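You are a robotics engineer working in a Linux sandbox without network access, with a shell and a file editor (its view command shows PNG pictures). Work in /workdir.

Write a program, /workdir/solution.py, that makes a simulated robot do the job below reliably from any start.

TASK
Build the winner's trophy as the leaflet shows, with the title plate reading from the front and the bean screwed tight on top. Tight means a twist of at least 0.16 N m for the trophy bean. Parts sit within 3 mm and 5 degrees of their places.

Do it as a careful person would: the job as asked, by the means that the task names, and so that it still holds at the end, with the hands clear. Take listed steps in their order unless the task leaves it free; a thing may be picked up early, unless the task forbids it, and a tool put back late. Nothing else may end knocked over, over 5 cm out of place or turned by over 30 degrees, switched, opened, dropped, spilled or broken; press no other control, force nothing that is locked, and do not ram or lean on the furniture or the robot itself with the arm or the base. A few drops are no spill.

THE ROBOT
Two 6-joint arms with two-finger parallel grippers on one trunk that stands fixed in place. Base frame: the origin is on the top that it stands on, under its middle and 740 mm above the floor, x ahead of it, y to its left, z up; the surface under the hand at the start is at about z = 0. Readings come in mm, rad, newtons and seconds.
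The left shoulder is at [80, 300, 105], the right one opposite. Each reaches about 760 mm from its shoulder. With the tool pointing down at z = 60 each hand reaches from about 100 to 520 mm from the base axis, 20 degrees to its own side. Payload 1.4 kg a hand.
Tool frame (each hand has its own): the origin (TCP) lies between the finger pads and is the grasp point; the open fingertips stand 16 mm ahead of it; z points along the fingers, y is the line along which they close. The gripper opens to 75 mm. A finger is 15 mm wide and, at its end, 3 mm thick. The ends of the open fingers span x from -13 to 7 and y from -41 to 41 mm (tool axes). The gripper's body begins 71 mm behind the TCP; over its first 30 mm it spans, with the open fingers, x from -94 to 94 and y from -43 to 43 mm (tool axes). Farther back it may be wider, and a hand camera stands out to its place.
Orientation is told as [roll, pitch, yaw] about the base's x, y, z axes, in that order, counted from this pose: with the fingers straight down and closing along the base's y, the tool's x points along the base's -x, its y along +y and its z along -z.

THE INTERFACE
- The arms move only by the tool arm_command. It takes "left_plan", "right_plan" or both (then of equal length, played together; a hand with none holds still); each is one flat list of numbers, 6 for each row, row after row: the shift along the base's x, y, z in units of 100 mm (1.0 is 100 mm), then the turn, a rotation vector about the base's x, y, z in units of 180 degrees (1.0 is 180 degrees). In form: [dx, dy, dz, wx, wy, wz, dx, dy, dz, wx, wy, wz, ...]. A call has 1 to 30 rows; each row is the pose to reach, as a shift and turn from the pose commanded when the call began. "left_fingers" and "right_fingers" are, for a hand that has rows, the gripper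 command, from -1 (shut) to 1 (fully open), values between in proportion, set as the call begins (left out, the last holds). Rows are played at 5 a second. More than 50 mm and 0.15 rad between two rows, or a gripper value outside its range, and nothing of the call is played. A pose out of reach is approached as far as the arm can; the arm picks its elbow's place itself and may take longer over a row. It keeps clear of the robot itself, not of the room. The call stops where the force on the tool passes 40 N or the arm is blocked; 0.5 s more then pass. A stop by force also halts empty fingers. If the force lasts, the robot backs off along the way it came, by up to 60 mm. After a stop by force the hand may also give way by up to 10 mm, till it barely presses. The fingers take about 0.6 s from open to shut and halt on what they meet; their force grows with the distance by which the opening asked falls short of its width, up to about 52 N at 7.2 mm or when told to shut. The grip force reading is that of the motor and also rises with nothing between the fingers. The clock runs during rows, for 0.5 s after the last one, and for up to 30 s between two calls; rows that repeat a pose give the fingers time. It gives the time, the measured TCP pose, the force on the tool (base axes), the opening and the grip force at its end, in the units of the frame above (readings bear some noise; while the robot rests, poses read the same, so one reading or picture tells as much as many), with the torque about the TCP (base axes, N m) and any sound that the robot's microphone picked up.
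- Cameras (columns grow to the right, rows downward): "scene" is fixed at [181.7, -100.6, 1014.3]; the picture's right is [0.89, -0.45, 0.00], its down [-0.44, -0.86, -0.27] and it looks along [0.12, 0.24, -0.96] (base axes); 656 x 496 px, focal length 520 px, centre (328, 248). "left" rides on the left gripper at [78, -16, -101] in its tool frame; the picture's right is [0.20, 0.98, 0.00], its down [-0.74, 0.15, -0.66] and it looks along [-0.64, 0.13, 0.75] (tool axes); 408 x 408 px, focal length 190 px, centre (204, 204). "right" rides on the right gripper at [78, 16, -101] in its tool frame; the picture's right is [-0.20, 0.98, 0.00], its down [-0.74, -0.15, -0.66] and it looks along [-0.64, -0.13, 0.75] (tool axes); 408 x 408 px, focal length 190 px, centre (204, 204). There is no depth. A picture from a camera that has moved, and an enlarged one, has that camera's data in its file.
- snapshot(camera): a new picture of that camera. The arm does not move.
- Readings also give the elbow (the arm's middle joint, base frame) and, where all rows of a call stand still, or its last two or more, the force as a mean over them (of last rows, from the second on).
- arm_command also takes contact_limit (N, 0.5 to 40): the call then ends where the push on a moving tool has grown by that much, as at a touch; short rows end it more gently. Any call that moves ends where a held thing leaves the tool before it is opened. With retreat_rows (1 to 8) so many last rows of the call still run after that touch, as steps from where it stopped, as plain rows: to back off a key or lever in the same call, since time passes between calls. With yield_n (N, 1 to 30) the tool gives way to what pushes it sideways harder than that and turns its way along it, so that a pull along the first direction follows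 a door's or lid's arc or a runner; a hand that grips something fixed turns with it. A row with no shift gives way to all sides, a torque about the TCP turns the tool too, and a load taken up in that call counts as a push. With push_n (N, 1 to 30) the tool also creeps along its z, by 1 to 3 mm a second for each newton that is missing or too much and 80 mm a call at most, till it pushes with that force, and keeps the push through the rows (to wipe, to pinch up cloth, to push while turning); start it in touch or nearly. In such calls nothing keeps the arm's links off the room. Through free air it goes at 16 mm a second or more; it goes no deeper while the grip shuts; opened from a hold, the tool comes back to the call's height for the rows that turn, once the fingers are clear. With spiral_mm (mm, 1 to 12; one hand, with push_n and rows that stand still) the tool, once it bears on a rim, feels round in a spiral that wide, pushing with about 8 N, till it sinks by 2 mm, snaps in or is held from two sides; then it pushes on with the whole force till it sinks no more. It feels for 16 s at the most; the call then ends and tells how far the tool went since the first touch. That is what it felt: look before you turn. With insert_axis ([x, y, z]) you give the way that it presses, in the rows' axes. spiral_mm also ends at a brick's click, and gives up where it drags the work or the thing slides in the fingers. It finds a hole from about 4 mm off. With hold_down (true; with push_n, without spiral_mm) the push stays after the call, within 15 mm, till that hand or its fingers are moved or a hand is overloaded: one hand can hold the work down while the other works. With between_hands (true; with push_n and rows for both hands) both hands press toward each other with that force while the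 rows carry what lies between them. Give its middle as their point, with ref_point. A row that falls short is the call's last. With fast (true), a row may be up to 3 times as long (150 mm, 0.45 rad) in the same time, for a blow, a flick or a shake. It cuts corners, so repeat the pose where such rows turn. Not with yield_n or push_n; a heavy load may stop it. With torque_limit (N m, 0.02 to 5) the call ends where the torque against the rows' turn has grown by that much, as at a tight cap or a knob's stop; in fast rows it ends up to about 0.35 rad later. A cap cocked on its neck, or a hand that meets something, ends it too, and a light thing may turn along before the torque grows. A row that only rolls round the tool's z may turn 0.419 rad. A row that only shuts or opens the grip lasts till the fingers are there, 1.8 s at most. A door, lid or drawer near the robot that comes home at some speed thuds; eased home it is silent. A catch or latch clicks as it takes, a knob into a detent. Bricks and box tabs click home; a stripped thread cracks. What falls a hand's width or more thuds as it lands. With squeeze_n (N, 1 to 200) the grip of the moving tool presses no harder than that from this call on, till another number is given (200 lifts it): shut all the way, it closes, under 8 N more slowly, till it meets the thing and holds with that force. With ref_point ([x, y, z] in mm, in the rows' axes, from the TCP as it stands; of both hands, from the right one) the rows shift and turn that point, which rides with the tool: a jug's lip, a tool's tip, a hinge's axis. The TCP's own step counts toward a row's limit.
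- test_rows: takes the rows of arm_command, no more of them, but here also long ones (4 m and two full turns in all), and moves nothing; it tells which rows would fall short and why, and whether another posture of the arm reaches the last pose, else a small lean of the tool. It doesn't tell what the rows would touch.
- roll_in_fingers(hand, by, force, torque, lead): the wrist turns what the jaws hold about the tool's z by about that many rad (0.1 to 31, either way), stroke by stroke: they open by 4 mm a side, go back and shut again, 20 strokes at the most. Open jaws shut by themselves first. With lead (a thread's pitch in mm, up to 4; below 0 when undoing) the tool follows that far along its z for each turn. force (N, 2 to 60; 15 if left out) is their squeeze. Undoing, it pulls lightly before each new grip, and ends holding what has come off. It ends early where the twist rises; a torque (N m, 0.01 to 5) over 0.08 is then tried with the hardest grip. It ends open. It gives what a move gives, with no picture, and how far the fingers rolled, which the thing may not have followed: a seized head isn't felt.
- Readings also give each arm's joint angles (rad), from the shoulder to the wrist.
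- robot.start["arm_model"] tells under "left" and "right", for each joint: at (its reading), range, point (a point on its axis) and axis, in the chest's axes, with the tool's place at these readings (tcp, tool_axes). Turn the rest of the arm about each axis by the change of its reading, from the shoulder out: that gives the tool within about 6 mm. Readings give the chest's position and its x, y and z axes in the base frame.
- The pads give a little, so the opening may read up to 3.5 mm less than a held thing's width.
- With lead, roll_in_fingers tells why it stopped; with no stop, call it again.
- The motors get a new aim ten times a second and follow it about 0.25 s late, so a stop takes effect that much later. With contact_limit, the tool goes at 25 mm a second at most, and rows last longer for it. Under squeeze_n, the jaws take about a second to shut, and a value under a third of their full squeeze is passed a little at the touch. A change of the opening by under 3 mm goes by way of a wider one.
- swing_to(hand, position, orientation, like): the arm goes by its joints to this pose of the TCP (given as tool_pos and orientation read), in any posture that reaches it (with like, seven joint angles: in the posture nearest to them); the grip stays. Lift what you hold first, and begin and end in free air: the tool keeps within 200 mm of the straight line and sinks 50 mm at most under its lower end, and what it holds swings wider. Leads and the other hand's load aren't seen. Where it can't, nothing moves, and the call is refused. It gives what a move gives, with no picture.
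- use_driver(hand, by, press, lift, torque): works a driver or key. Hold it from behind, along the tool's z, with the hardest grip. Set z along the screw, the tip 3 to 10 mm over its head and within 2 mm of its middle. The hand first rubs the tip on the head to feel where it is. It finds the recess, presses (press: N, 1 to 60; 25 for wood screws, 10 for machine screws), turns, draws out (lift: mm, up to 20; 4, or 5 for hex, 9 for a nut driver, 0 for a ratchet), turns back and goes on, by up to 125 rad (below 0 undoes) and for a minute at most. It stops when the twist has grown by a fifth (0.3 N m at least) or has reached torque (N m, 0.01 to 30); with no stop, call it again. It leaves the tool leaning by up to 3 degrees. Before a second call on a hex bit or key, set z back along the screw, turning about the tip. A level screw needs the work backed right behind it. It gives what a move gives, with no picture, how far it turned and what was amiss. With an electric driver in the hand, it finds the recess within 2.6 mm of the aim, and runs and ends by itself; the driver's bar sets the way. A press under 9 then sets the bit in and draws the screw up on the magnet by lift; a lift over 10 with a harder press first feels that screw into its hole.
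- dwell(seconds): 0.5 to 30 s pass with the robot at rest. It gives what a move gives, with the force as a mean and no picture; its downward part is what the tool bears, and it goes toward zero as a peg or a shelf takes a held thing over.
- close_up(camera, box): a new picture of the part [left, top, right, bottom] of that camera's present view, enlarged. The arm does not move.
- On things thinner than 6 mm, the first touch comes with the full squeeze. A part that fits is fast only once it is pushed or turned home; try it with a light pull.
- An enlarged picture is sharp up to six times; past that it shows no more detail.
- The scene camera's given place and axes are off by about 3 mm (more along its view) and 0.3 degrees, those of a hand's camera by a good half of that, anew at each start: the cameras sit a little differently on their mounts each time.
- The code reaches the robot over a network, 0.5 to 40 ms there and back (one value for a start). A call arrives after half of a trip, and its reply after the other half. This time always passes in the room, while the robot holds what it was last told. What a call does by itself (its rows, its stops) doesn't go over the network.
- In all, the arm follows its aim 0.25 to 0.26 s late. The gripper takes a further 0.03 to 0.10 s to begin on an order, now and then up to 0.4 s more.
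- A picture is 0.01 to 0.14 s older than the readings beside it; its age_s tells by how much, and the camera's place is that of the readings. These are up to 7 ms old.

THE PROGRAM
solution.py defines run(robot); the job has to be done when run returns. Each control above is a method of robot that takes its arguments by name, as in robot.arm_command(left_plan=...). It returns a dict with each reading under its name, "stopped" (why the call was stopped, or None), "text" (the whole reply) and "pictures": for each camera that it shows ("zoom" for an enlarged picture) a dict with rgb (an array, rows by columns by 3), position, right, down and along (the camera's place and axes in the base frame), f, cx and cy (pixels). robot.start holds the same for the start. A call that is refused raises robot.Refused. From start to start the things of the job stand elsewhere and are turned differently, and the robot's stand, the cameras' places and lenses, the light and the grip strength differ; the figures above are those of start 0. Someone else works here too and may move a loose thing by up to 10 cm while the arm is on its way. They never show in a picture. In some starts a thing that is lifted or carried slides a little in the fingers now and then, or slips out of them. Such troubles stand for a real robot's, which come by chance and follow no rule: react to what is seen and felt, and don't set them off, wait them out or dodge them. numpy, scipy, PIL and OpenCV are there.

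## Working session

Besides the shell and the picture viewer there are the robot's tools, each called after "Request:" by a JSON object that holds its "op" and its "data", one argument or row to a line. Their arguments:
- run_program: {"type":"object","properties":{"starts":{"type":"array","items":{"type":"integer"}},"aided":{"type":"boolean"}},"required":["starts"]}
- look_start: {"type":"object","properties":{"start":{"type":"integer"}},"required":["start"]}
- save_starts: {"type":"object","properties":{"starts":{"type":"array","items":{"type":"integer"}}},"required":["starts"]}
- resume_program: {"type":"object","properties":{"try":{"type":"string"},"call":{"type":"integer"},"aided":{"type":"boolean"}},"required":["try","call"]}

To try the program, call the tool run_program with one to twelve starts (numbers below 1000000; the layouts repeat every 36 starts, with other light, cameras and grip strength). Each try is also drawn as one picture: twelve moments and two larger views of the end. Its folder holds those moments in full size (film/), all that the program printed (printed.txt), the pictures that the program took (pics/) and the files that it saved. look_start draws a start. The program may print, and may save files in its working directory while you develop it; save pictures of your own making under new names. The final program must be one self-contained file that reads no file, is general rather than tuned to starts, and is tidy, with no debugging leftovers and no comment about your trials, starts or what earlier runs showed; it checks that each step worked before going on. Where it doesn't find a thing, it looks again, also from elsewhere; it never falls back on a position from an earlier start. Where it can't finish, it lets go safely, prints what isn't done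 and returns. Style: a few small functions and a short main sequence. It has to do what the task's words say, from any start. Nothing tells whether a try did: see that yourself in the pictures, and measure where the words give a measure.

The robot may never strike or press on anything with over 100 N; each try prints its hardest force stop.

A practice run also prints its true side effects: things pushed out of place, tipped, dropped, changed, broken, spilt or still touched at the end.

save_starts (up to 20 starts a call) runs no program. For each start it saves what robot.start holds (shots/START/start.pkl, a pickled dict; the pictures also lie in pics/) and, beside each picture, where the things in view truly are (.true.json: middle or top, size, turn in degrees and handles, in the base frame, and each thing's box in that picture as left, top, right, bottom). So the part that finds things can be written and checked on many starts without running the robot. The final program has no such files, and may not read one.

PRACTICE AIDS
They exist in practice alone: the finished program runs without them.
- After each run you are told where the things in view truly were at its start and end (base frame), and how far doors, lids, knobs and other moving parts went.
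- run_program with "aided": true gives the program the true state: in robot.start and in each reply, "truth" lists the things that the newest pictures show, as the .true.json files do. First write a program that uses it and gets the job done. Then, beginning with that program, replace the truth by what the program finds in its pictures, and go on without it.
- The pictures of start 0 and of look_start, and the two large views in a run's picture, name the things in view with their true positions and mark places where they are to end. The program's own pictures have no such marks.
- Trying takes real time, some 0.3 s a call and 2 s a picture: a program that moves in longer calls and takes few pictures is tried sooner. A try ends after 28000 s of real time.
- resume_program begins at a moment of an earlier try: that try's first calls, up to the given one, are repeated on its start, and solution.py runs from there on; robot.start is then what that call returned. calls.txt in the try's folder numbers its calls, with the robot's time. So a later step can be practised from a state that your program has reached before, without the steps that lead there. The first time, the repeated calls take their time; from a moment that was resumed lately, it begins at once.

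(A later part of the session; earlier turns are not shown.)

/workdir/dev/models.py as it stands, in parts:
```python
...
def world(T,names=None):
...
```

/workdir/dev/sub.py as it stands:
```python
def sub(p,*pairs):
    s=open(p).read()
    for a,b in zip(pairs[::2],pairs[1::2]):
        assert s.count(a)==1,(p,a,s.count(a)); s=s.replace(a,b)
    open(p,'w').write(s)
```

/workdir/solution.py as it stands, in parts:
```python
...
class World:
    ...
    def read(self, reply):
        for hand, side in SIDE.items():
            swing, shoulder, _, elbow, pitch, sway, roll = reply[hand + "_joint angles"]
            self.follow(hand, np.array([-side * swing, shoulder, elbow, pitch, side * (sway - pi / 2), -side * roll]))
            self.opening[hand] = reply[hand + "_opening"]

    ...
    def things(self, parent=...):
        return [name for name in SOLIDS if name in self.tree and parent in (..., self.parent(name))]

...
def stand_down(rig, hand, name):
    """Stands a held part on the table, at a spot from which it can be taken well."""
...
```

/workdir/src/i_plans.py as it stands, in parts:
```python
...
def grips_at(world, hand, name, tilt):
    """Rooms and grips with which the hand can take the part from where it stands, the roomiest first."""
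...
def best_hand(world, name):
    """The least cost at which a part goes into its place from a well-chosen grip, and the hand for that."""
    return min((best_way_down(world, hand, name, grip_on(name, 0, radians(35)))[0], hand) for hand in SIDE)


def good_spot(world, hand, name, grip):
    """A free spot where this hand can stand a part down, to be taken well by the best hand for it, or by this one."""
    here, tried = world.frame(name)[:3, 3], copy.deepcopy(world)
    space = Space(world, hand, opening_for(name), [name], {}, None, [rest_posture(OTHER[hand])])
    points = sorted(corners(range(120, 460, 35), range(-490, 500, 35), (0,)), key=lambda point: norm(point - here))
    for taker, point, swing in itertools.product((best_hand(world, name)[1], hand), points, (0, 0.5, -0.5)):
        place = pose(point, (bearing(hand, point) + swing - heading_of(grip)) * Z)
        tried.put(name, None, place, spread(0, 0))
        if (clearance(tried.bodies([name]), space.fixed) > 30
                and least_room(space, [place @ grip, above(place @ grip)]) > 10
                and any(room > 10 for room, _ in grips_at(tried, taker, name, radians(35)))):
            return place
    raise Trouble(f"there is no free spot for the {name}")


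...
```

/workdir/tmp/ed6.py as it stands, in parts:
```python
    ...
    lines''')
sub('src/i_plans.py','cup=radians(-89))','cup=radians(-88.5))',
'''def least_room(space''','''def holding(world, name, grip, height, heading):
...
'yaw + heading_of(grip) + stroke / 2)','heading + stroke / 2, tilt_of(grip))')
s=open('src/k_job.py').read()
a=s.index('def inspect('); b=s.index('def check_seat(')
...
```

```bash
cd /workdir && cat src/j_steps* src/k_job*
```

```text
# ---------------------------------------------------------------- handling one part

SQUEEZE = 35
IN_FINGERS = spread((1.0, 0.3, 1.0), (0.6, 1.5, 0.6))


def grip_of(world, name):
    return inv(world.frame(name)) @ world.frame(world.parent(name))


def miss(world, name):
    """Where the part's base is, counted from the mouth of its place."""
    return carry(inv(over(world, name, MOUTH[name])), world.frame(name)[:3, 3])


def book_held(world, hand, name, held):
    """A held part can slide and pivot along the pads, and a round one can spin, but it cannot leave their plane."""
    spin = spread(0, (0, 0, 3 * (name != "plate")))
    world.found.add(name)
    world.put(name, hand, held, np.c_[adjoint(inv(held)) * IN_FINGERS, spin])


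def height_of(world, name):
    return MOUTH[name] + miss(world, name)[2]


def turn_in_place(world, name):
    return yaw_of(inv(world.frame("plinth")) @ world.frame(name))


def book_placed(world, name):
    height = np.clip(height_of(world, name), SEAT[name], SEAT[name] + 6 * (name == "bean"))
    place = inv(world.frame("plinth")) @ over(world, name, height, 0 if name == "plate" else turn_in_place(world, name))
    world.put(name, "plinth", place, spread((0.4, 0.5, 0.8), (1, 1, 0.3) if name == "plate" else (0.3, 0.3, 3)))


def holds(world, hand, name):
    width = GRIPS[name][0]
    return max(width - 6, 1.2) < world.opening[hand] < width + (11 if name == "bean" else 4)


def close_on(rig, hand, name, grip, squeeze=SQUEEZE):
    """Shuts the fingers, which centre the part between them."""
    world = rig.world
    off = inv(world.frame(hand)) @ world.frame(name) @ grip
    rig.fingers(hand, 0, squeeze)
    note('closed',name,'%.1f'%world.opening[hand],off[:3,3],turn_of(off)*57.3,force(rig,hand))
    if not holds(world, hand, name):
        raise Trouble(f"the fingers did not get the {name}")
    book_held(world, hand, name, pose(off[:3, 3] * (1, 0, 1), turn_of(off) * Y) @ inv(grip))


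def approach(rig, hand, tool, work):
    """Takes a hand to a pose. The other goes to rest first if it is in the way, or near where this one is to work."""
    world, other = rig.world, OTHER[hand]
    if least_room(Space(world, hand, 75, ignore=world.things(), load={}), [tool, *work]) > 15:
        with contextlib.suppress(NoWay):
            return rig.travel(hand, world.solve(hand, tool))
    go_to_rest(rig, other)
    rig.travel(hand, world.solve(hand, tool))


def watch(rig, hand, name, work=()):
    """Brings a hand to where its camera sees the mouth of a part's place, clear of the other hand and of its work."""
    world = rig.world
    point = over(world, name, MOUTH[name] - 5)[:3, 3]
    tilts = (30, 45, 15) if name == "plate" else (60, 45, 75, 30)
    others = [None] + [world.solve(OTHER[hand], tool, -0.2) for tool in work]
    if not visit_any(rig, hand, lookouts(world, hand, point, (260, 230, 300, 350), tilts, others)):
        go_to_rest(rig, hand)


def see_standing(rig, hand, name):
    """Checks through the hand's camera that a loose part is still where it was."""
    loose = rig.world.parent(name) or name
    if loose not in rig.measure(hand, loose, also={name} - {loose}, needed=0.5):
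        lose(rig.world, loose)
        raise Trouble(f"the {loose} is not where it was")


def open_for(rig, hand, name):
    """Opens the fingers for a part, at rest if they have no room for that here."""
    if Space(rig.world, hand, opening_for(name)).room(rig.world.joints[hand]) < 3:
        go_to_rest(rig, hand)
    rig.fingers(hand, opening_for(name))


def choose_grip(rig, name):
    """The best hand and grip of those that the robot itself allows."""
    while True:
        hand, grip = best_plan(rig.world, name)
        tool = rig.world.frame(name) @ grip
        rig.world.grasps.append((hand, tool))
        open_for(rig, hand, name)
        for resting in ((), (OTHER[hand], hand)):
            for arm in resting:
                go_to_rest(rig, arm)
            if rig.allows(hand, above(tool), above(tool, 25), raised(tool, -5)):
                return hand, grip
            note('refused',name,hand,tilt_of(grip)*57.3)
        rig.world.grasps.append((hand, tool))


def take(rig, hand, name, grip):
    world, over_top = rig.world, max(14, HEIGHT[name] - GRIPS[name][1] + 6)
    approach(rig, hand, above(world.frame(name) @ grip), [world.frame(name) @ grip])
    world.loosen(world.parent(name) or name, spread((1, 1, 0), (0, 0, 0.5)))
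    see_standing(rig, hand, name)
    for _ in range(3):
        rig.line(hand, above(world.frame(name) @ grip, over_top), step=15)
        see_standing(rig, hand, name)
        if norm((world.frame(hand) - world.frame(name) @ grip)[:2, 3]) < 4:
            break
    rig.line(hand, raised(world.frame(name) @ grip, 10), step=8)
    rig.line(hand, world.frame(name) @ grip, step=2.5, touching=True)
    close_on(rig, hand, name, grip)
    tool = world.frame(hand)
    rig.line(hand, above(tool, 25), step=8, touching=True)
    rig.line(hand, above(tool))


def stand_down(rig, hand, name):
    """Stands a held part on the table, at a spot from which it can be taken well."""
    world = rig.world
    place = good_spot(world, hand, name, grip_of(world, name))
    note('stand down',name,place[:3,3])
    approach(rig, hand, above(place @ grip_of(world, name)), [place @ grip_of(world, name)])
    world.loosen(name, world.give[name])
    rig.measure(hand, name)
    rig.line(hand, raised(place @ grip_of(world, name), 14), step=15)
    rig.line(hand, raised(place @ grip_of(world, name), -4), step=2.5, touching=True)
    frame = world.frame(name)
    world.put(name, None, pose(frame[:3, 3] * (1, 1, 0), yaw_of(frame) * Z), spread((4, 4, 0.1), (0.1, 0.1, 3)))
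    rig.fingers(hand, opening_for(name))
    rig.line(hand, above(world.frame(hand)), step=12)
    see_standing(rig, hand, name)


def look_at_mouth(rig, hand, name):
    """Both cameras measure the held part against the rod or the slot, allowing for more and more of a slide."""
    world = rig.world
    spot = (SLOT_X, 0, 60) if name == "plate" else (ROD_X, 0, ROD_TOP)
    radius = dict(plate=58, saucer=48, cup=55, lid=42, bean=50).get(name, 36)
    below = dict(lid=["cup"], bean=["lid"]).get(name, [])
    for slide in (0, 3, 8):
        world.loosen(name, slide * world.give[name])
        seen = {thing for camera in (OTHER[hand], hand)
                for thing in rig.measure(camera, "plinth", spot, radius + 2 * slide, below + [name], 0.5)}
        note('seen',seen,miss(rig.world,name),'sd',np.sqrt(np.diag(rig.world.doubt(name,'plinth',rig.world.frame(name)[:3,3]))),'in hand',rig.world.state[rig.world.slots[name]]*[1,1,1,57,57,57])
        if name in seen and len(seen) > 1:
            return
    if seen <= {name}:
        lose(world, "plinth")
        raise Trouble("the plinth is not where it was")
    raise Trouble(f"the {name} is not seen in the fingers")


def wiggle(name):
    """Shifts that work a caught part in: round the tip of the rod, or with less push along the slot."""
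    if name == "plate":
        return [(0, 0, 7), (0, 9, 7), (0, 9, 0), (0, 0, 7), (0, -9, 7), (0, -9, 0), (0, 0, 0)]
    return [min(t, 6, 2 * (4 * pi - t)) * np.array([np.cos(t), np.sin(t), 0]) for t in np.linspace(0, 4 * pi, 24)]


def enter(rig, hand, name, heading, work):
    """Brings a held part over its place and starts it onto the rod or into the slot."""
    world = rig.world
    depth = min(MOUTH[name] - SEAT[name], 14)
    deep = -0.8 * depth if name == "plate" else -0.7 * depth

    def at(height, shift=(0, 0, 0)):
        return pose(shift) @ holding(world, name, grip_of(world, name), MOUTH[name] + height, heading)

    approach(rig, hand, at(22), work)
    watch(rig, OTHER[hand], name, work)
    world.loosen("plinth", spread((0.4, 0.4, 0), (0, 0, 0.2)))
    world.loosen(name, world.give[name])
    look_at_mouth(rig, hand, name)
    for _ in range(5):
        rig.line(hand, at(18), touching=True)
        rig.line(hand, at(5), step=2.5)
        look_at_mouth(rig, hand, name)
        if norm(miss(world, name)[:2]) > 2.8:
            continue
        rig.line(hand, at(-4), step=1.5, touching=True)
        note('at -4',miss(world,name),force(rig,hand))
        if norm(miss(world, name)[:2]) > 2.8:
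            continue
        rig.line(hand, at(-depth - 4), step=2.5, touching=True)
        note('pushed',miss(world,name),force(rig,hand))
        if name == "bean":
            return
        if miss(world, name)[2] > deep:
            rig.line(hand, *[at(-depth - 4, shift) for shift in wiggle(name)], touching=True, step=4)
            note('wiggled',miss(world,name),force(rig,hand))
        world.loosen(name, world.give[name])
        look_at_mouth(rig, hand, name)
        if miss(world, name)[2] < deep and norm(miss(world, name)[:2]) < 3:
            return
    raise Trouble(f"the {name} does not go into its place")


def lower(rig, hand, name, heading, way):
    """Follows the rod down; where the palm would meet its tip, the hand pivots on a light grip."""
    world = rig.world
    for (height, _), (next_height, _) in zip(way, way[1:]):
        if height == next_height:
            rig.line(hand, holding(world, name, grip_of(world, name), height, heading), step=10)
            note('before pivot',miss(world,name),force(rig,hand))
            rig.fingers(hand, 0, 6)
            grip = grip_of(world, name)
            tilts = [*np.linspace(tilt_of(grip), STEEP + 1.8 / HEIGHT[name], 6)[1:], STEEP]
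            rig.line(hand, *[holding(world, name, leaned(name, grip, t), height, heading) for t in tilts], touching=True)
            book_held(world, hand, name, inv(world.frame(hand)) @ over(world, name, height_of(world, name), turn_in_place(world, name)))
            note('pivoted',miss(world,name),force(rig,hand),world.opening[hand],TRUTH.get(name))
    grip = grip_of(world, name)
    rig.line(hand, holding(world, name, grip, way[-1][0] + 10, heading), step=10, touching=True)
    note('low',miss(world,name)+(0,0,MOUTH[name]-SEAT[name]),force(rig,hand))
    rig.line(hand, holding(world, name, grip, way[-1][0] - 2, heading), step=3, touching=True)
    note('seat',miss(world,name)+(0,0,MOUTH[name]-SEAT[name]),force(rig,hand))


def open_round(rig, hand, name):
    """Stops pushing and opens the fingers round a part that is in its place."""
    book_placed(rig.world, name)
    rig.play(hand, [rig.world.joints[hand]], touching=True)
    rig.fingers(hand, GRIPS[name][0] + (28 if name == "bean" else 12))


def draw_back(rig, hand):
    rig.line(hand, standoff(rig.world, hand, rig.world.frame(hand), (60, 45, 30)), step=12)


def twist(rig, hand, name, angle, pace=0.115, sink=0.0, **options):
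    """Turns a held part about the rod, by so many rad a row. Tells whether a torque limit ended the turn."""
    world = rig.world
    height, yaw, grip = height_of(world, name) - sink, turn_in_place(world, name), grip_of(world, name)
    turns = np.linspace(0, angle, int(abs(angle) / pace) + 2)[1:]
    return rig.line(hand, *[over(world, name, height, yaw + turn) @ grip for turn in turns], touching=True, **options)


def swing_round(rig, hand, heading, tilt):
    """Takes the open fingers round the bean to another heading."""
    world = rig.world
    tool, line = inv(world.frame("plinth")) @ world.frame(hand), over(world, "bean", height_of(world, "bean"))
    angle = wrap(heading_of(tool) - heading)
    turns = np.linspace(angle, 0, int(abs(angle) / 0.115) + 2)[1:]
    rig.line(hand, *[line @ grip_on("bean", heading + turn, tilt) for turn in turns])


def reach_for(rig, hand, name, heading, tilt, work):
    """Brings the open fingers round a part on the rod, with the other hand looking on."""
    world = rig.world
    tool = over(world, name, height_of(world, name)) @ grip_on(name, heading, tilt)
    work = [over(world, name, SEAT[name]) @ grip_on(name, turned, tilt) for turned in work]
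    work += [standoff(world, hand, end) for end in (tool, work[-1])]
    open_for(rig, hand, name)
    approach(rig, hand, standoff(world, hand, tool), work)
    watch(rig, OTHER[hand], name, work)
    for camera in (OTHER[hand], hand):
        rig.measure(camera, name, also=["plinth"])
    rig.line(hand, over(world, name, height_of(world, name)) @ grip_on(name, heading, tilt), step=8)


def put_in_place(rig, hand, name, grip):
    """Takes a held part down the rod or into the slot, and lets it go there. The bean gets its first turn."""
    world = rig.world
    _, heading, way = best_way_down(world, hand, name, grip)
    if not way:
        raise Trouble(f"the {hand} hand cannot bring the {name} to its place")
    note('=====',name,hand,'tilt %.0f'%(tilt_of(grip)*57.3),'ends',way[-1][0]-SEAT[name],'heading %.0f'%(heading*57.3))
    work = [holding(world, name, held, height, heading) for height, held in way[::3] + way[-1:]]
    if name == "bean":
        stroke = wrap(swing_range(world, hand, name, tilt_of(grip))[0] + 0.06 - heading)
        work += [holding(world, name, grip, SEAT[name], heading + share * stroke) for share in (1, 0.75, 0.25, 0.5)]
    enter(rig, hand, name, heading, work + [standoff(world, hand, work[-1])])
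    if name == "bean":
        twist(rig, hand, name, stroke, 0.06, 8)
    elif name != "plate":
        lower(rig, hand, name, heading, way)
    open_round(rig, hand, name)
    if name == "bean":
        swing_round(rig, hand, heading + stroke / 2, tilt_of(grip))
    draw_back(rig, hand)


# ---------------------------------------------------------------- the job

TIGHT = 0.3  # N m: more than is asked, for the joints' friction blurs the reading, but too little to turn the plinth


def fetch_and_place(rig, name):
    """Gets a part onto the trophy; by way of another spot, if no good grip is to be had where it stands."""
    world = rig.world
    for relays in (2, 1, 0):
        search(rig, ["plinth", "rest" if world.parent(name) == "rest" else name])
        hand = world.parent(name)
        if hand in SIDE:
            grip = grip_of(world, name)
        else:
            hand, grip = choose_grip(rig, name)
            take(rig, hand, name, grip)
        if not relays or name == "plate" or best_way_down(world, hand, name, grip)[0] < best_hand(world, name)[0] + 20 + 10 * (name == "cup"):
            return put_in_place(rig, hand, name, grip)
        stand_down(rig, hand, name)


def inspect(rig, name):
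    """Measures a part in its place, from more and more sides till it has been seen well. Tells whether it was."""
    world, sightings = rig.world, 0
    world.loosen(name, spread((0.3, 2, 2), (2, 1, 0)) if name == "plate" else spread((0, 0, 1.5), (0, 0, 4)))
    point = carry(world.frame(name), HEIGHT[name] / 2 * Z)
    below = [part for part in ORDER if SEAT[part] < SEAT[name]][-1:]
    for hand in viewpoints(rig, point):
        world.loosen("plinth", spread((0.2, 0.2, 0), (0, 0, 0.1)))
        sightings += name in rig.measure(hand, "plinth", carry(inv(world.frame("plinth")), point), 60, below + [name], 0.55)
        note('inspect',name,hand,sightings,miss(world,name)+(0,0,MOUTH[name]-SEAT[name]),brief(name))
        if sightings > (name == "plate"):
            break
    return sightings > 0


def check_seat(rig, name):
    """Makes sure that a part is in its place. One that is not counts as loose again."""
    world = rig.world
    if not inspect(rig, name):
        lose(world, name)
        raise Trouble(f"the {name} is not seen in its place")
    if name == "plate" and height_of(world, name) > SEAT[name] + 2.2:
        world.put(name, None, world.frame(name), spread(2, 1))
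        raise Trouble("the plate sits askew")


def turn_needed(rig):
    """Finds the cup's handle, from more and more sides till it is beyond doubt. Tells how far it has yet to turn."""
    world, votes = rig.world, np.zeros(360)
    point = carry(world.frame("cup"), HEIGHT["cup"] / 2 * Z)
    for hand in viewpoints(rig, point):
        view = rig.view(hand, point, 62)
        if view and max(fit(view, name) for name in ("saucer", "cup")) >= 0.6:
            votes += handle_votes(view)
            note('handle',hand,votes.argmax()-360,'lead %.1f'%(votes.max()-np.roll(votes, -votes.argmax())[4:-3].max()),brief('cup'))
        if votes.max() > np.roll(votes, -votes.argmax())[4:-3].max() + 7:
            yaw = radians(votes.argmax())
            world.put("cup", "plinth", pose((ROD_X, 0, SEAT["cup"]), yaw * Z), spread((0.4, 0.5, 0.8), 0.3))
            return wrap(FINAL_YAW["cup"] - yaw)
    raise Trouble("the cup's handle is not seen clearly")


def turn_cup(rig):
    """Turns the cup on the rod, stroke by stroke, till its handle points to the right."""
    world = rig.world
    for _ in range(8):
        angle = turn_needed(rig)
        if abs(angle) < radians(2):
            return
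        hand, tilt, heading, turn = best_stroke(world, angle)
        note('turn cup',hand,angle*57.3,heading*57.3,turn*57.3)
        reach_for(rig, hand, "cup", heading, tilt, heading + turn * np.linspace(0, 1, 4))
        close_on(rig, hand, "cup", grip_on("cup", heading - turn_in_place(world, "cup"), tilt))
        twist(rig, hand, "cup", turn, 0.06)
        open_round(rig, hand, "cup")
        draw_back(rig, hand)
    raise Trouble("the cup's handle does not stay to the right")


def screw_tight(rig):
    """Runs the bean down with a light grip till it meets resistance, then gives it a short stroke with a hard one."""
    world, tilt = rig.world, radians(45)
    hand = max(SIDE, key=lambda hand: np.ptp(swing_range(world, hand, "bean", tilt)))
    low, high = swing_range(world, hand, "bean", tilt)
    reach_for(rig, hand, "bean", (low + high) / 2, tilt, np.linspace(low, high, 5))
    hard, turns = False, 0.0
    while turns < 6:
        swing_round(rig, hand, high, tilt)
        close_on(rig, hand, "bean", grip_on("bean", high - turn_in_place(world, "bean"), tilt), 200 if hard else 20)
        if hard:
            stopped = twist(rig, hand, "bean", -0.45, 0.02, torque_limit=TIGHT)
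        else:
            stopped = twist(rig, hand, "bean", low - high, torque_limit=0.2)
            turns += (high - low) / (2 * pi)
        note('stroke',hard,stopped,'turned %.0f'%(wrap(high-heading_of(inv(world.frame('plinth'))@world.frame(hand)))*57.3),force(rig,hand),rig.reply[hand+'_moment'],brief('bean'),brief('cup'),brief('plinth'))
        open_round(rig, hand, "bean")
        if hard and stopped:
            swing_round(rig, hand, (low + high) / 2, tilt)
            return draw_back(rig, hand)
        hard = stopped or turns > 4.5 and not hard
    raise Trouble("the bean does not get tight")


def finish_off(rig):
    """Tightens the bean, and turns the cup back if that has dragged it along."""
    world = rig.world
    for _ in range(3):
        screw_tight(rig)
        world.loosen("bean", spread((0, 0, 4), (0, 0, 10)))
        check_seat(rig, "bean")
        if height_of(world, "bean") > SEAT["bean"] + 4:
            raise Trouble("the bean jams before it is down")
        if abs(turn_needed(rig)) < radians(4):
            return
        turn_cup(rig)
    screw_tight(rig)


def get_clear(rig, hand):
    """After trouble: notes what became of the part in a hand, and takes the hand out into free air."""
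    world = rig.world
    for name in world.things(hand):
        rig.fingers(hand, 0, SQUEEZE)
        off = miss(world, name)
        if norm(off[:2]) < 5 and off[2] < dict(plate=-6, bean=-3).get(name, -12):
            open_round(rig, hand, name)
        elif not holds(world, hand, name):
            (book_placed if norm(off[:2]) < 12 else lose)(world, name)
    tool = world.frame(hand)
    at_rod = norm((tool - over(world, "bean", 0))[:2, 3]) < 45 if "plinth" in world.tree else False
    if world.things(hand):
        rig.line(hand, raised(tool, 40 if at_rod or tool[2, 3] < 90 else 0), step=8, touching=True)
    elif at_rod or tool[2, 3] < 90:
        rig.fingers(hand, min(world.opening[hand] + 30, 75))
        rig.line(hand, standoff(world, hand, tool, (60, 45, 30)) if at_rod else above(tool), step=10)


def retreat(rig):
    """Takes both hands clear and to rest, as far as that can be done."""
    for move in (get_clear, get_clear, go_to_rest, go_to_rest):
        for hand in SIDE:
            try:
                move(rig, hand)
            except Trouble as trouble:
                print(f"While drawing back: {trouble}")


def build_in(rig, name):
    """One step of the leaflet, checked, and taken up again after trouble."""
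    world = rig.world
    for _ in range(7):
        try:
            if world.parent(name) != "plinth":
                fetch_and_place(rig, name)
            check_seat(rig, name)
            if name == "cup":
                turn_cup(rig)
            if name == "bean":
                finish_off(rig)
            return
        except NotFound:
            raise
        except Trouble as trouble:
            print(f"Trouble with the {name}: {trouble}")
            note('TROUBLE',name,trouble,brief(name))
            retreat(rig)
    raise Trouble(f"the {name} was tried too often")


def run(robot):
    rig, steps = Rig(robot), ["plate", *ORDER, "bean"]
    try:
        survey(rig)
        while steps:
            build_in(rig, steps[0])
            steps.pop(0)
        print("The trophy is built and the bean is tight.")
    except Trouble as trouble:
        print(f"Not done: {', '.join(steps)} ({trouble})")
    retreat(rig)
```

```bash
cd /workdir && cat dev/sub.py dev/hooks.py dev/full.py dev/build.sh && python - <<'E'
import sys; sys.path.insert(0,'dev')
from sub import sub
sub('src/i_plans.py','''    """A free spot where this hand can stand a part down, to be taken well by the best hand for it, or by this one."""''',
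'''    """A free spot where this hand can stand a part down; if possible, to be taken well by the best hand for it."""''')
sub('src/i_plans.py','''itertools.product((best_hand(world, name)[1], hand), points, (0, 0.5, -0.5)):''','''itertools.product((best_hand(world, name)[1], hand, None), points, (0, 0.5, -0.5)):''')
sub('src/i_plans.py','''                and any(room > 10 for room, _ in grips_at(tried, taker, name, radians(35)))):''','''                and (not taker or any(room > 10 for room, _ in grips_at(tried, taker, name, radians(35))))):''')
sub('src/k_job.py','''def retreat(rig):
    """Takes both hands clear and to rest, as far as that can be done."""
    for move in (get_clear, get_clear, go_to_rest, go_to_rest):''','''def let_go(rig, hand):
    for name in rig.world.things(hand):
        stand_down(rig, hand, name)


def retreat(rig, *also):
    """Takes both hands clear and to rest, as far as that can be done."""
    for move in (get_clear, get_clear, *also, go_to_rest, go_to_rest):''')
sub('src/k_job.py','''({trouble})")
    retreat(rig)''','''({trouble})")
    retreat(rig, let_go)''')
E
dev/build.sh dev/hooks.py dev/full.py && python -c "import ast;ast.parse(open('solution.py').read())" && export OMP_NUM_THREADS=1 && timeout 500 python dev/dry.py 24 | tail -15
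```

```text
def sub(p,*pairs):
    s=open(p).read()
    for a,b in zip(pairs[::2],pairs[1::2]):
        assert s.count(a)==1,(p,a,s.count(a)); s=s.replace(a,b)
    open(p,'w').write(s)
# ======== development hooks
import pickle, time, traceback
np.set_printoptions(precision=2,suppress=True,linewidth=170)
LOG=[]; NOTES=open('notes.txt','w'); SHOTS=[]; TRUTH={}; NCALL=[0]
def note(*a): print('[%d]'%NCALL[0],*a,file=NOTES,flush=True)
_call=Rig.call
def call(self,control,**k):
    r=_call(self,control,**k); NCALL[0]+=1
    for t in r.get('truth') or []: TRUTH[t['name'].split()[-1]]=t
    e={a:b for a,b in r.items() if a not in('pictures','text')}; e['pics']={c:{a:b for a,b in p.items() if a!='rgb'} for c,p in (r.get('pictures') or {}).items()}
    LOG.append(dict(n=NCALL[0],control=control,args=k,r=e,tree={n:(v[0],self.world.frame(n)) for n,v in self.world.tree.items()} if e['pics'] else None,hands={h:self.world.frame(h) for h in SIDE}))
    if r.get('stopped'): note('STOPPED',r['stopped'])
    for a in r:
        if 'reach' in a or 'sound' in a or 'heard' in a or 'clear' in a: note('!!',a,r[a])
    return r
Rig.call=call
_fit=fit
def fit(view,name,needed=0.6):
    w=view.world; mid=lambda: carry(w.frame(name),(0,0,HEIGHT.get(name,20)/2)); rel=lambda: carry(inv(w.frame(view.camera)),mid())
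    a=rel(); s=_fit(view,name,needed); b=rel()
    if s and needed<=1:
        ray=a/norm(a); d=b-a; LOG[-1].setdefault('fits',[]).append((name,s,s>=needed)); LOG[-1]['after']={n:(v[0],w.frame(n)) for n,v in w.tree.items()}
        note('   fit',view.camera[:-7],name,'share %.2f side %.1f depth %.1f (d %.0f f %.0f)'%(s,norm(d-ray*(d@ray)),d@ray,norm(a),view.focal))
        if not hasattr(view,'im'): view.im=view.rgb.copy(); SHOTS.append((NCALL[0],view.im))
        sp,_=outline(view,name,9)
        for p in view.project(carry(w.frame(name),sp))[0]: cv2.circle(view.im,(int(p[0]*16-8),int(p[1]*16-8)),16,(0,255,0) if s>=needed else (255,0,0),-1,cv2.LINE_AA,4)
    return s
def put_truth(w,T,sp=spread((4,4,.1),(.1,.1,3))):
    for n,t in T.items():
        yaw=radians(t['yaw']+(90 if n in('plinth','plate','rest','leaflet') else 0)); F=pose([*t['centre'][:2],8 if n=='plate' else 0],yaw*Z)
        w.put(n,None,F@pose(-10*X) if n=='cup' else F,sp); w.found.add(n)
    if 'rest' in T: w.put('plate','rest',pose(8*Z),spread((.3,.7,.2),(.1,1,.2)))
def finish(robot):
    st={a:b for a,b in robot.start.items() if a!='pictures'}; st['pictures']=robot.start['pictures']
    pickle.dump(dict(start=st,log=LOG,shots=[(n,cv2.imencode('.jpg',im[...,::-1],[1,88])[1]) for n,im in SHOTS]),open('log.pkl','wb'))
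DEBUG=True
def brief(n): t=TRUTH.get(n); return t and '<%s %s y%.0f t%.0f>'%(n,' '.join('%.0f'%c for c in t['centre']),t['yaw'],t['tilt'])
def force(rig,h): return np.array(rig.reply.get(h+'_mean force',rig.reply[h+'_contact_force']))
STATES={}
def save_state(rig,tag):
    rig.play('left',[rig.drives['left'].aim],touching=True)
    d=dict(world=rig.world.__dict__,drives={h:d.__dict__ for h,d in rig.drives.items()},n=NCALL[0],truth=dict(TRUTH),lenses={k:dict(rgb=np.zeros((*v.size[::-1],3),np.uint8),f=v.focal,cx=v.centre[0],cy=v.centre[1]) for k,v in rig.lenses.items()},extra={k:v for k,v in rig.__dict__.items() if k not in('robot','reply','world','drives','lenses')})
    import zlib; open('state_%s_%d.pkl'%(tag,NCALL[0]),'wb').write(zlib.compress(pickle.dumps(d))); note('SAVED',tag,rig.reply['time'])
def load_state(robot):
    import zlib,base64; d=pickle.loads(zlib.decompress(base64.b64decode(STATE))); rig=Rig.__new__(Rig); rig.robot,rig.reply=robot,robot.start
    rig.world=World.__new__(World); rig.world.__dict__.update(d['world']); rig.drives={}
    for h,v in d['drives'].items(): rig.drives[h]=Drive.__new__(Drive); rig.drives[h].__dict__.update(v)
    rig.lenses={k:View(rig.world,k,p) for k,p in d['lenses'].items()}; NCALL[0]=d['n']; TRUTH.update(d['truth']); rig.__dict__.update(d['extra'])
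    note('RESUMED',robot.start['time'],[np.abs(World(dict(robot.start,pictures={c:dict(position=[0,0,0],right=X,down=Y,along=Z) for c in('left','right','scene')})).motors[h]-rig.world.motors[h]).max() for h in SIDE]); return rig
def guarded(body):
    def run(robot):
        for t in robot.start.get('truth') or []: TRUTH[t['name'].split()[-1]]=t
        try: body(robot)
        except Exception: traceback.print_exc(limit=-4)
        finally: finish(robot)
    return run
_build_in=build_in; _survey=survey
def errs(w):
    out=[]
    for n,t in TRUTH.items():
        if n in w.found and not w.parent(n) and n in TINTS:
            yaw=radians(t['yaw']+(90 if n in('plinth','plate','rest','leaflet') else 0)); F=pose([*t['centre'][:2],0],yaw*Z); F=F@pose(-10*X) if n=='cup' else F
            out.append('%s(%.0f%s)'%(n,norm((w.frame(n)-F)[:2,3]),'/%.0f'%(wrap(yaw_of(w.frame(n))-yaw)*57.3) if n in FIRST_YAWS else ''))
    return ' '.join(out)
def survey(rig):
    _survey(rig); note('SURVEYED',errs(rig.world),'wall %.0f'%(time.time()-T0)); save_state(rig,'survey')
def build_in(rig,name):
    _build_in(rig,name); note('DONE',name,'wall %.0f'%(time.time()-T0)); save_state(rig,name)
_look_round=look_round
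def look_round(rig,camera):
    r=_look_round(rig,camera); note('ROUND',camera,sorted(r),'| hunches',{k:np.round(v[1][:2]).tolist() for k,v in rig.world.hunches.items() if k not in rig.world.found},'|',errs(rig.world)); return r
T0=time.time()
run=guarded(run)
#!/bin/bash
# usage: build.sh [extra dev files]; writes lib.py (sources only) and solution.py
cd /workdir; cat src/[a-z]_*.py > dev/lib.py; cat dev/lib.py "$@" > solution.py
24 sim 407s calls 212 pics 85 cpu 18s 
```

Request:
{"op": "run_program", "data": {
  "starts": [132,133,134,135,136,137,138,139,140,141,142,143],
  "aided": true
}}

```text
start 132: the program ran to its end; ended at 725 s after 431 calls; force stops 0; side effects: none; picture: runs/035_start132/film.png
truly, at the start (base frame, mm): title plate middle [322.0, 157.0, 26.0], turned -74.0 degrees; trophy foot middle [439.0, -240.0, 9.0], turned -92.0 degrees; trophy column middle [243.0, 222.0, 17.0], turned -10.0 degrees; trophy collar middle [448.0, 88.0, 6.0], turned -136.0 degrees; trophy stem middle [171.0, 192.0, 10.0], turned -86.0 degrees; trophy saucer middle [127.0, -39.0, 10.0], turned 168.0 degrees; trophy cup middle [137.0, 74.0, 19.0], turned -153.0 degrees; trophy lid middle [224.0, -148.0, 9.0], turned 3.0 degrees; trophy bean middle [274.0, -223.0, 29.0], turned 114.0 degrees; plate rest middle [322.0, 157.0, 9.0], turned -74.0 degrees; trophy plinth middle [290.0, 0.0, 105.0], turned -90.0 degrees; leaflet middle [637.0, -62.0, 133.0], turned -84.0 degrees
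truly, at the end (base frame, mm): title plate middle [240.0, 0.0, 60.0], turned -90.0 degrees; trophy foot middle [303.0, -1.0, 51.0], turned -18.0 degrees; trophy collar middle [302.0, -1.0, 100.0], turned -173.0 degrees; trophy saucer middle [302.0, 1.0, 136.0], turned 143.0 degrees; trophy cup middle [302.0, -10.0, 165.0], turned -89.0 degrees; trophy lid middle [302.0, 0.0, 192.0], turned -34.0 degrees; trophy bean middle [302.0, 0.0, 230.0], turned -115.0 degrees
The trophy is built and the bean is tight.

start 133: the program ran to its end; ended at 765 s after 455 calls; force stops 0; side effects: none; picture: runs/035_start133/film.png
truly, at the start (base frame, mm): title plate middle [297.0, 294.0, 26.0], turned -81.0 degrees; trophy foot middle [254.0, -200.0, 9.0], turned 174.0 degrees; trophy column middle [203.0, 202.0, 17.0], turned 162.0 degrees; trophy collar middle [346.0, -107.0, 6.0], turned -95.0 degrees; trophy stem middle [357.0, 146.0, 10.0], turned 139.0 degrees; trophy saucer middle [141.0, -117.0, 10.0], turned -67.0 degrees; trophy cup middle [205.0, 419.0, 19.0], turned 178.0 degrees; trophy lid middle [170.0, -413.0, 9.0], turned -94.0 degrees; trophy bean middle [329.0, -307.0, 29.0], turned 59.0 degrees; plate rest middle [297.0, 294.0, 9.0], turned -81.0 degrees; leaflet middle [539.0, 176.0, 133.0], turned -81.0 degrees; trophy plinth middle [290.0, 50.0, 105.0], turned -90.0 degrees
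truly, at the end (base frame, mm): title plate middle [240.0, 50.0, 60.0], turned -90.0 degrees; trophy foot middle [301.0, 49.0, 51.0], turned -106.0 degrees; trophy collar middle [301.0, 50.0, 100.0], turned -80.0 degrees; trophy stem middle [303.0, 49.0, 116.0], turned 170.0 degrees; trophy saucer middle [301.0, 50.0, 136.0], turned -119.0 degrees; trophy cup middle [303.0, 40.0, 165.0], turned -89.0 degrees; trophy lid middle [303.0, 50.0, 192.0], turned 79.0 degrees; trophy bean middle [302.0, 50.0, 230.0], turned 40.0 degrees; plate rest middle [295.0, 294.0, 9.0], turned -81.0 degrees
The trophy is built and the bean is tight.

start 134: the program ran to its end; ended at 909 s after 542 calls; force stops 0; side effects: none; picture: runs/035_start134/film.png
truly, at the start (base frame, mm): title plate middle [254.0, -20.0, 26.0], turned -83.0 degrees; trophy foot middle [462.0, -246.0, 9.0], turned -123.0 degrees; trophy column middle [84.0, -147.0, 17.0], turned 7.0 degrees; trophy collar middle [373.0, -285.0, 6.0], turned 172.0 degrees; trophy stem middle [112.0, 10.0, 10.0], turned -76.0 degrees; trophy saucer middle [142.0, -431.0, 10.0], turned 73.0 degrees; trophy cup middle [412.0, 133.0, 19.0], turned 33.0 degrees; trophy lid middle [314.0, -420.0, 9.0], turned 84.0 degrees; trophy bean middle [233.0, -281.0, 29.0], turned -56.0 degrees; trophy plinth middle [290.0, -150.0, 105.0], turned -90.0 degrees; leaflet middle [636.0, -153.0, 133.0], turned -94.0 degrees; plate rest middle [254.0, -20.0, 9.0], turned -83.0 degrees
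truly, at the end (base frame, mm): title plate middle [240.0, -149.0, 60.0], turned -90.0 degrees; trophy foot middle [302.0, -149.0, 51.0], turned -133.0 degrees; trophy column middle [302.0, -149.0, 77.0], turned 53.0 degrees; trophy collar middle [302.0, -149.0, 100.0], turned 166.0 degrees; trophy stem middle [302.0, -149.0, 116.0], turned -149.0 degrees; trophy saucer middle [302.0, -149.0, 136.0], turned 89.0 degrees; trophy cup middle [303.0, -160.0, 165.0], turned -87.0 degrees; trophy lid middle [302.0, -151.0, 192.0], turned 140.0 degrees; trophy bean middle [302.0, -150.0, 230.0], turned -119.0 degrees
Trouble with the saucer: the saucer is not where it was
The trophy is built and the bean is tight.

start 135: the program ran to its end; ended at 811 s after 468 calls; force stops 0; side effects: none; picture: runs/035_start135/film.png
truly, at the start (base frame, mm): title plate middle [295.0, 100.0, 26.0], turned -104.0 degrees; trophy foot middle [257.0, -327.0, 9.0], turned 44.0 degrees; trophy column middle [420.0, -168.0, 17.0], turned 153.0 degrees; trophy collar middle [336.0, -182.0, 6.0], turned 130.0 degrees; trophy stem middle [452.0, 372.0, 10.0], turned 27.0 degrees; trophy saucer middle [95.0, -106.0, 10.0], turned 33.0 degrees; trophy cup middle [116.0, 16.0, 19.0], turned 112.0 degrees; trophy lid middle [417.0, -433.0, 9.0], turned 156.0 degrees; plate rest middle [295.0, 100.0, 9.0], turned -104.0 degrees; leaflet middle [586.0, -124.0, 133.0], turned -92.0 degrees; trophy plinth middle [290.0, -50.0, 105.0], turned -90.0 degrees
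truly, at the end (base frame, mm): title plate middle [240.0, -49.0, 60.0], turned -90.0 degrees; trophy foot middle [302.0, -50.0, 51.0], turned -169.0 degrees; trophy column middle [302.0, -49.0, 77.0], turned 160.0 degrees; trophy collar middle [303.0, -50.0, 100.0], turned 151.0 degrees; trophy stem middle [302.0, -50.0, 116.0], turned -40.0 degrees; trophy saucer middle [303.0, -49.0, 136.0], turned 43.0 degrees; trophy cup middle [301.0, -60.0, 165.0], turned -89.0 degrees; trophy lid middle [303.0, -50.0, 192.0], turned -138.0 degrees; trophy bean middle [302.0, -50.0, 230.0], turned 21.0 degrees
The trophy is built and the bean is tight.

start 136: the program ran to its end; ended at 796 s after 500 calls; force stops 0; side effects: none; picture: runs/035_start136/film.png
truly, at the start (base frame, mm): title plate middle [305.0, 136.0, 26.0], turned -92.0 degrees; trophy foot middle [254.0, -420.0, 9.0], turned -21.0 degrees; trophy column middle [465.0, 46.0, 17.0], turned -124.0 degrees; trophy collar middle [423.0, -218.0, 6.0], turned -66.0 degrees; trophy stem middle [386.0, 353.0, 10.0], turned 150.0 degrees; trophy saucer middle [153.0, -174.0, 10.0], turned 158.0 degrees; trophy cup middle [222.0, 249.0, 19.0], turned 21.0 degrees; trophy lid middle [498.0, -315.0, 9.0], turned 109.0 degrees; trophy bean middle [458.0, -434.0, 29.0], turned 63.0 degrees; plate rest middle [305.0, 136.0, 9.0], turned -92.0 degrees; trophy plinth middle [290.0, -50.0, 105.0], turned -90.0 degrees; leaflet middle [657.0, -47.0, 133.0], turned -90.0 degrees
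truly, at the end (base frame, mm): title plate middle [240.0, -50.0, 60.0], turned -90.0 degrees; trophy foot middle [302.0, -49.0, 51.0], turned 137.0 degrees; trophy column middle [303.0, -50.0, 77.0], turned -118.0 degrees; trophy collar middle [303.0, -49.0, 100.0], turned 31.0 degrees; trophy stem middle [303.0, -50.0, 116.0], turned 88.0 degrees; trophy saucer middle [302.0, -49.0, 136.0], turned 74.0 degrees; trophy cup middle [303.0, -60.0, 165.0], turned -88.0 degrees; trophy lid middle [303.0, -50.0, 192.0], turned 158.0 degrees; trophy bean middle [302.0, -50.0, 230.0], turned 49.0 degrees
Trouble with the collar: the collar is not where it was
The trophy is built and the bean is tight.

start 137: the program ran to its end; ended at 866 s after 539 calls; force stops 0; side effects: none; picture: runs/035_start137/film.png
truly, at the start (base frame, mm): title plate middle [419.0, 374.0, 26.0], turned -110.0 degrees; trophy foot middle [147.0, -156.0, 9.0], turned -37.0 degrees; trophy column middle [166.0, -19.0, 17.0], turned 86.0 degrees; trophy collar middle [294.0, -145.0, 6.0], turned 65.0 degrees; trophy stem middle [358.0, 263.0, 10.0], turned 97.0 degrees; trophy saucer middle [309.0, -40.0, 10.0], turned 20.0 degrees; trophy cup middle [254.0, 498.0, 19.0], turned -45.0 degrees; trophy lid middle [459.0, -15.0, 9.0], turned 93.0 degrees; trophy bean middle [257.0, -295.0, 29.0], turned -126.0 degrees; plate rest middle [419.0, 374.0, 9.0], turned -110.0 degrees; trophy plinth middle [290.0, 150.0, 105.0], turned -90.0 degrees; leaflet middle [621.0, 114.0, 133.0], turned -86.0 degrees
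truly, at the end (base frame, mm): title plate middle [240.0, 151.0, 60.0], turned -90.0 degrees; trophy foot middle [303.0, 150.0, 51.0], turned 43.0 degrees; trophy stem middle [302.0, 150.0, 116.0], turned 73.0 degrees; trophy saucer middle [302.0, 149.0, 136.0], turned 24.0 degrees; trophy cup middle [302.0, 141.0, 165.0], turned -92.0 degrees; trophy lid middle [303.0, 151.0, 192.0], turned 80.0 degrees; trophy bean middle [302.0, 150.0, 229.0], turned 141.0 degrees; plate rest middle [417.0, 374.0, 9.0], turned -109.0 degrees
The trophy is built and the bean is tight.

start 138: the program ran to its end; ended at 1114 s after 627 calls; force stops 0; side effects: none; picture: runs/035_start138/film.png
truly, at the start (base frame, mm): title plate middle [312.0, 440.0, 26.0], turned -84.0 degrees; trophy foot middle [140.0, -62.0, 9.0], turned 26.0 degrees; trophy column middle [235.0, 553.0, 17.0], turned -116.0 degrees; trophy collar middle [409.0, 228.0, 6.0], turned -178.0 degrees; trophy stem middle [251.0, 393.0, 10.0], turned 97.0 degrees; trophy saucer middle [101.0, 159.0, 10.0], turned 82.0 degrees; trophy cup middle [380.0, 621.0, 19.0], turned -101.0 degrees; trophy lid middle [335.0, -4.0, 9.0], turned -155.0 degrees; trophy bean middle [271.0, -226.0, 29.0], turned -4.0 degrees; plate rest middle [312.0, 440.0, 9.0], turned -84.0 degrees; trophy plinth middle [291.0, 250.0, 105.0], turned -89.0 degrees
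truly, at the end (base frame, mm): title plate middle [241.0, 250.0, 60.0], turned -90.0 degrees; trophy foot middle [302.0, 250.0, 51.0], turned 135.0 degrees; trophy column middle [304.0, 250.0, 77.0], turned -162.0 degrees; trophy saucer middle [304.0, 250.0, 136.0], turned 77.0 degrees; trophy cup middle [303.0, 240.0, 164.0], turned -91.0 degrees; trophy lid middle [303.0, 249.0, 192.0], turned -122.0 degrees; trophy bean middle [303.0, 250.0, 229.0], turned -37.0 degrees; plate rest middle [309.0, 439.0, 9.0], turned -84.0 degrees; trophy plinth middle [291.0, 250.0, 105.0], turned -89.0 degrees
Trouble with the plate: the plate sits askew
Trouble with the column: the column is not where it was
The trophy is built and the bean is tight.

start 139: the program ran to its end; ended at 792 s after 485 calls; force stops 0; side effects: none; picture: runs/035_start139/film.png
truly, at the start (base frame, mm): title plate middle [300.0, 309.0, 26.0], turned -93.0 degrees; trophy foot middle [113.0, -136.0, 9.0], turned -166.0 degrees; trophy column middle [216.0, 476.0, 17.0], turned -55.0 degrees; trophy collar middle [434.0, -360.0, 6.0], turned -150.0 degrees; trophy stem middle [421.0, 132.0, 10.0], turned -99.0 degrees; trophy saucer middle [168.0, -283.0, 10.0], turned 99.0 degrees; trophy cup middle [435.0, 214.0, 19.0], turned -82.0 degrees; trophy lid middle [351.0, -141.0, 9.0], turned 90.0 degrees; trophy bean middle [365.0, -258.0, 29.0], turned 20.0 degrees; plate rest middle [300.0, 309.0, 9.0], turned -93.0 degrees; trophy plinth middle [290.0, 50.0, 105.0], turned -90.0 degrees; leaflet middle [637.0, 9.0, 133.0], turned -90.0 degrees
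truly, at the end (base frame, mm): title plate middle [240.0, 51.0, 60.0], turned -90.0 degrees; trophy foot middle [302.0, 50.0, 51.0], turned -72.0 degrees; trophy collar middle [303.0, 51.0, 100.0], turned -81.0 degrees; trophy stem middle [302.0, 49.0, 116.0], turned -59.0 degrees; trophy saucer middle [302.0, 50.0, 136.0], turned -155.0 degrees; trophy cup middle [303.0, 40.0, 165.0], turned -89.0 degrees; trophy lid middle [302.0, 51.0, 192.0], turned 117.0 degrees; trophy bean middle [302.0, 50.0, 230.0], turned 34.0 degrees; plate rest middle [299.0, 309.0, 9.0], turned -92.0 degrees
The trophy is built and the bean is tight.

start 140: the program ran to its end; ended at 763 s after 462 calls; force stops 0; side effects: none; picture: runs/035_start140/film.png
truly, at the start (base frame, mm): title plate middle [342.0, 143.0, 26.0], turned -115.0 degrees; trophy foot middle [248.0, -372.0, 9.0], turned -88.0 degrees; trophy column middle [208.0, 193.0, 17.0], turned -33.0 degrees; trophy collar middle [445.0, 0.0, 6.0], turned 97.0 degrees; trophy stem middle [115.0, 33.0, 10.0], turned -153.0 degrees; trophy saucer middle [371.0, -244.0, 10.0], turned 94.0 degrees; trophy cup middle [436.0, 289.0, 19.0], turned -17.0 degrees; trophy lid middle [59.0, -104.0, 9.0], turned 132.0 degrees; trophy bean middle [354.0, -443.0, 29.0], turned 157.0 degrees; plate rest middle [342.0, 143.0, 9.0], turned -115.0 degrees; trophy plinth middle [290.0, -50.0, 105.0], turned -90.0 degrees; leaflet middle [627.0, -9.0, 133.0], turned -85.0 degrees
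truly, at the end (base frame, mm): title plate middle [241.0, -50.0, 60.0], turned -90.0 degrees; trophy foot middle [302.0, -50.0, 51.0], turned 74.0 degrees; trophy column middle [302.0, -51.0, 77.0], turned -99.0 degrees; trophy collar middle [303.0, -51.0, 100.0], turned 79.0 degrees; trophy stem middle [303.0, -51.0, 116.0], turned -129.0 degrees; trophy saucer middle [303.0, -51.0, 136.0], turned 123.0 degrees; trophy cup middle [303.0, -61.0, 165.0], turned -90.0 degrees; trophy lid middle [302.0, -51.0, 192.0], turned 130.0 degrees; trophy bean middle [302.0, -50.0, 230.0], turned -115.0 degrees
Trouble with the saucer: the saucer is not where it was
The trophy is built and the bean is tight.

start 141: the program ran to its end; ended at 67 s after 66 calls; force stops 0; side effects: none; picture: runs/035_start141/film.png
truly, at the start (base frame, mm): title plate middle [458.0, 99.0, 26.0], turned -73.0 degrees; trophy foot middle [201.0, -346.0, 9.0], turned 109.0 degrees; trophy column middle [70.0, -77.0, 17.0], turned -135.0 degrees; trophy collar middle [262.0, 124.0, 6.0], turned -172.0 degrees; trophy stem middle [79.0, 60.0, 10.0], turned 60.0 degrees; trophy saucer middle [260.0, -158.0, 10.0], turned 91.0 degrees; trophy cup middle [332.0, 214.0, 19.0], turned 97.0 degrees; trophy lid middle [474.0, -240.0, 9.0], turned 5.0 degrees; trophy bean middle [434.0, -69.0, 29.0], turned -27.0 degrees; plate rest middle [458.0, 99.0, 9.0], turned -73.0 degrees; leaflet middle [658.0, -104.0, 133.0], turned -90.0 degrees; trophy plinth middle [290.0, 0.0, 105.0], turned -90.0 degrees
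truly, at the end (base frame, mm): title plate middle [458.0, 99.0, 26.0], turned -73.0 degrees; trophy foot middle [201.0, -346.0, 9.0], turned 109.0 degrees; trophy column middle [70.0, -77.0, 17.0], turned -135.0 degrees; trophy collar middle [262.0, 124.0, 6.0], turned -172.0 degrees; trophy stem middle [79.0, 60.0, 10.0], turned 60.0 degrees; trophy saucer middle [260.0, -158.0, 10.0], turned 91.0 degrees; trophy cup middle [332.0, 214.0, 19.0], turned 97.0 degrees; trophy lid middle [474.0, -240.0, 9.0], turned 5.0 degrees; trophy bean middle [434.0, -69.0, 29.0], turned -27.0 degrees
Trouble with the plate: no hand can take the plate
Trouble with the plate: no hand can take the plate
Trouble with the plate: no hand can take the plate
Trouble with the plate: no hand can take the plate
Trouble with the plate: no hand can take the plate
Trouble with the plate: no hand can take the plate
Trouble with the plate: no hand can take the plate
Not done: plate, foot, column, collar, stem, saucer, cup, lid, bean (the plate was tried too often)

start 142: the program ran to its end; ended at 800 s after 485 calls; force stops 0; side effects: none; picture: runs/035_start142/film.png
truly, at the start (base frame, mm): title plate middle [306.0, 201.0, 26.0], turned -73.0 degrees; trophy foot middle [379.0, -387.0, 9.0], turned -174.0 degrees; trophy column middle [98.0, 144.0, 17.0], turned 45.0 degrees; trophy collar middle [176.0, 64.0, 6.0], turned -18.0 degrees; trophy stem middle [257.0, 111.0, 10.0], turned -140.0 degrees; trophy saucer middle [264.0, -189.0, 10.0], turned 166.0 degrees; trophy cup middle [512.0, 231.0, 19.0], turned -31.0 degrees; trophy lid middle [220.0, -361.0, 9.0], turned -6.0 degrees; trophy bean middle [367.0, -235.0, 29.0], turned -65.0 degrees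; plate rest middle [306.0, 201.0, 9.0], turned -73.0 degrees; leaflet middle [625.0, -132.0, 133.0], turned -80.0 degrees; trophy plinth middle [290.0, 0.0, 105.0], turned -90.0 degrees
truly, at the end (base frame, mm): title plate middle [240.0, -1.0, 60.0], turned -90.0 degrees; trophy foot middle [302.0, 0.0, 51.0], turned -67.0 degrees; trophy saucer middle [302.0, 1.0, 136.0], turned -143.0 degrees; trophy cup middle [303.0, -9.0, 165.0], turned -89.0 degrees; trophy lid middle [302.0, 1.0, 192.0], turned -7.0 degrees; trophy bean middle [302.0, 0.0, 230.0], turned 64.0 degrees; plate rest middle [304.0, 201.0, 9.0], turned -73.0 degrees
Trouble with the saucer: the right arm was stopped: stopped in row 8 (right hand): the held thing left the tool; the commanded pose is now the measured one
The trophy is built and the bean is tight.

start 143: the program ran to its end; ended at 789 s after 464 calls; force stops 0; side effects: none; picture: runs/035_start143/film.png
truly, at the start (base frame, mm): title plate middle [322.0, 55.0, 26.0], turned -115.0 degrees; trophy foot middle [144.0, -425.0, 9.0], turned 63.0 degrees; trophy column middle [323.0, 180.0, 17.0], turned -66.0 degrees; trophy collar middle [369.0, -162.0, 6.0], turned 97.0 degrees; trophy stem middle [248.0, 215.0, 10.0], turned 70.0 degrees; trophy saucer middle [263.0, -247.0, 10.0], turned 168.0 degrees; trophy cup middle [360.0, 293.0, 19.0], turned -95.0 degrees; trophy lid middle [373.0, -246.0, 9.0], turned 140.0 degrees; trophy bean middle [292.0, -349.0, 29.0], turned 130.0 degrees; trophy plinth middle [240.0, -100.0, 105.0], turned -90.0 degrees; plate rest middle [322.0, 55.0, 9.0], turned -115.0 degrees; leaflet middle [546.0, 35.0, 133.0], turned -85.0 degrees
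truly, at the end (base frame, mm): title plate middle [190.0, -99.0, 60.0], turned -90.0 degrees; trophy foot middle [252.0, -101.0, 51.0], turned -74.0 degrees; trophy collar middle [252.0, -99.0, 100.0], turned 61.0 degrees; trophy saucer middle [252.0, -99.0, 136.0], turned 155.0 degrees; trophy cup middle [253.0, -110.0, 165.0], turned -89.0 degrees; trophy lid middle [251.0, -100.0, 192.0], turned 178.0 degrees; trophy bean middle [252.0, -100.0, 230.0], turned -111.0 degrees
Trouble with the cup: the cup is not where it was
The trophy is built and the bean is tight.
```

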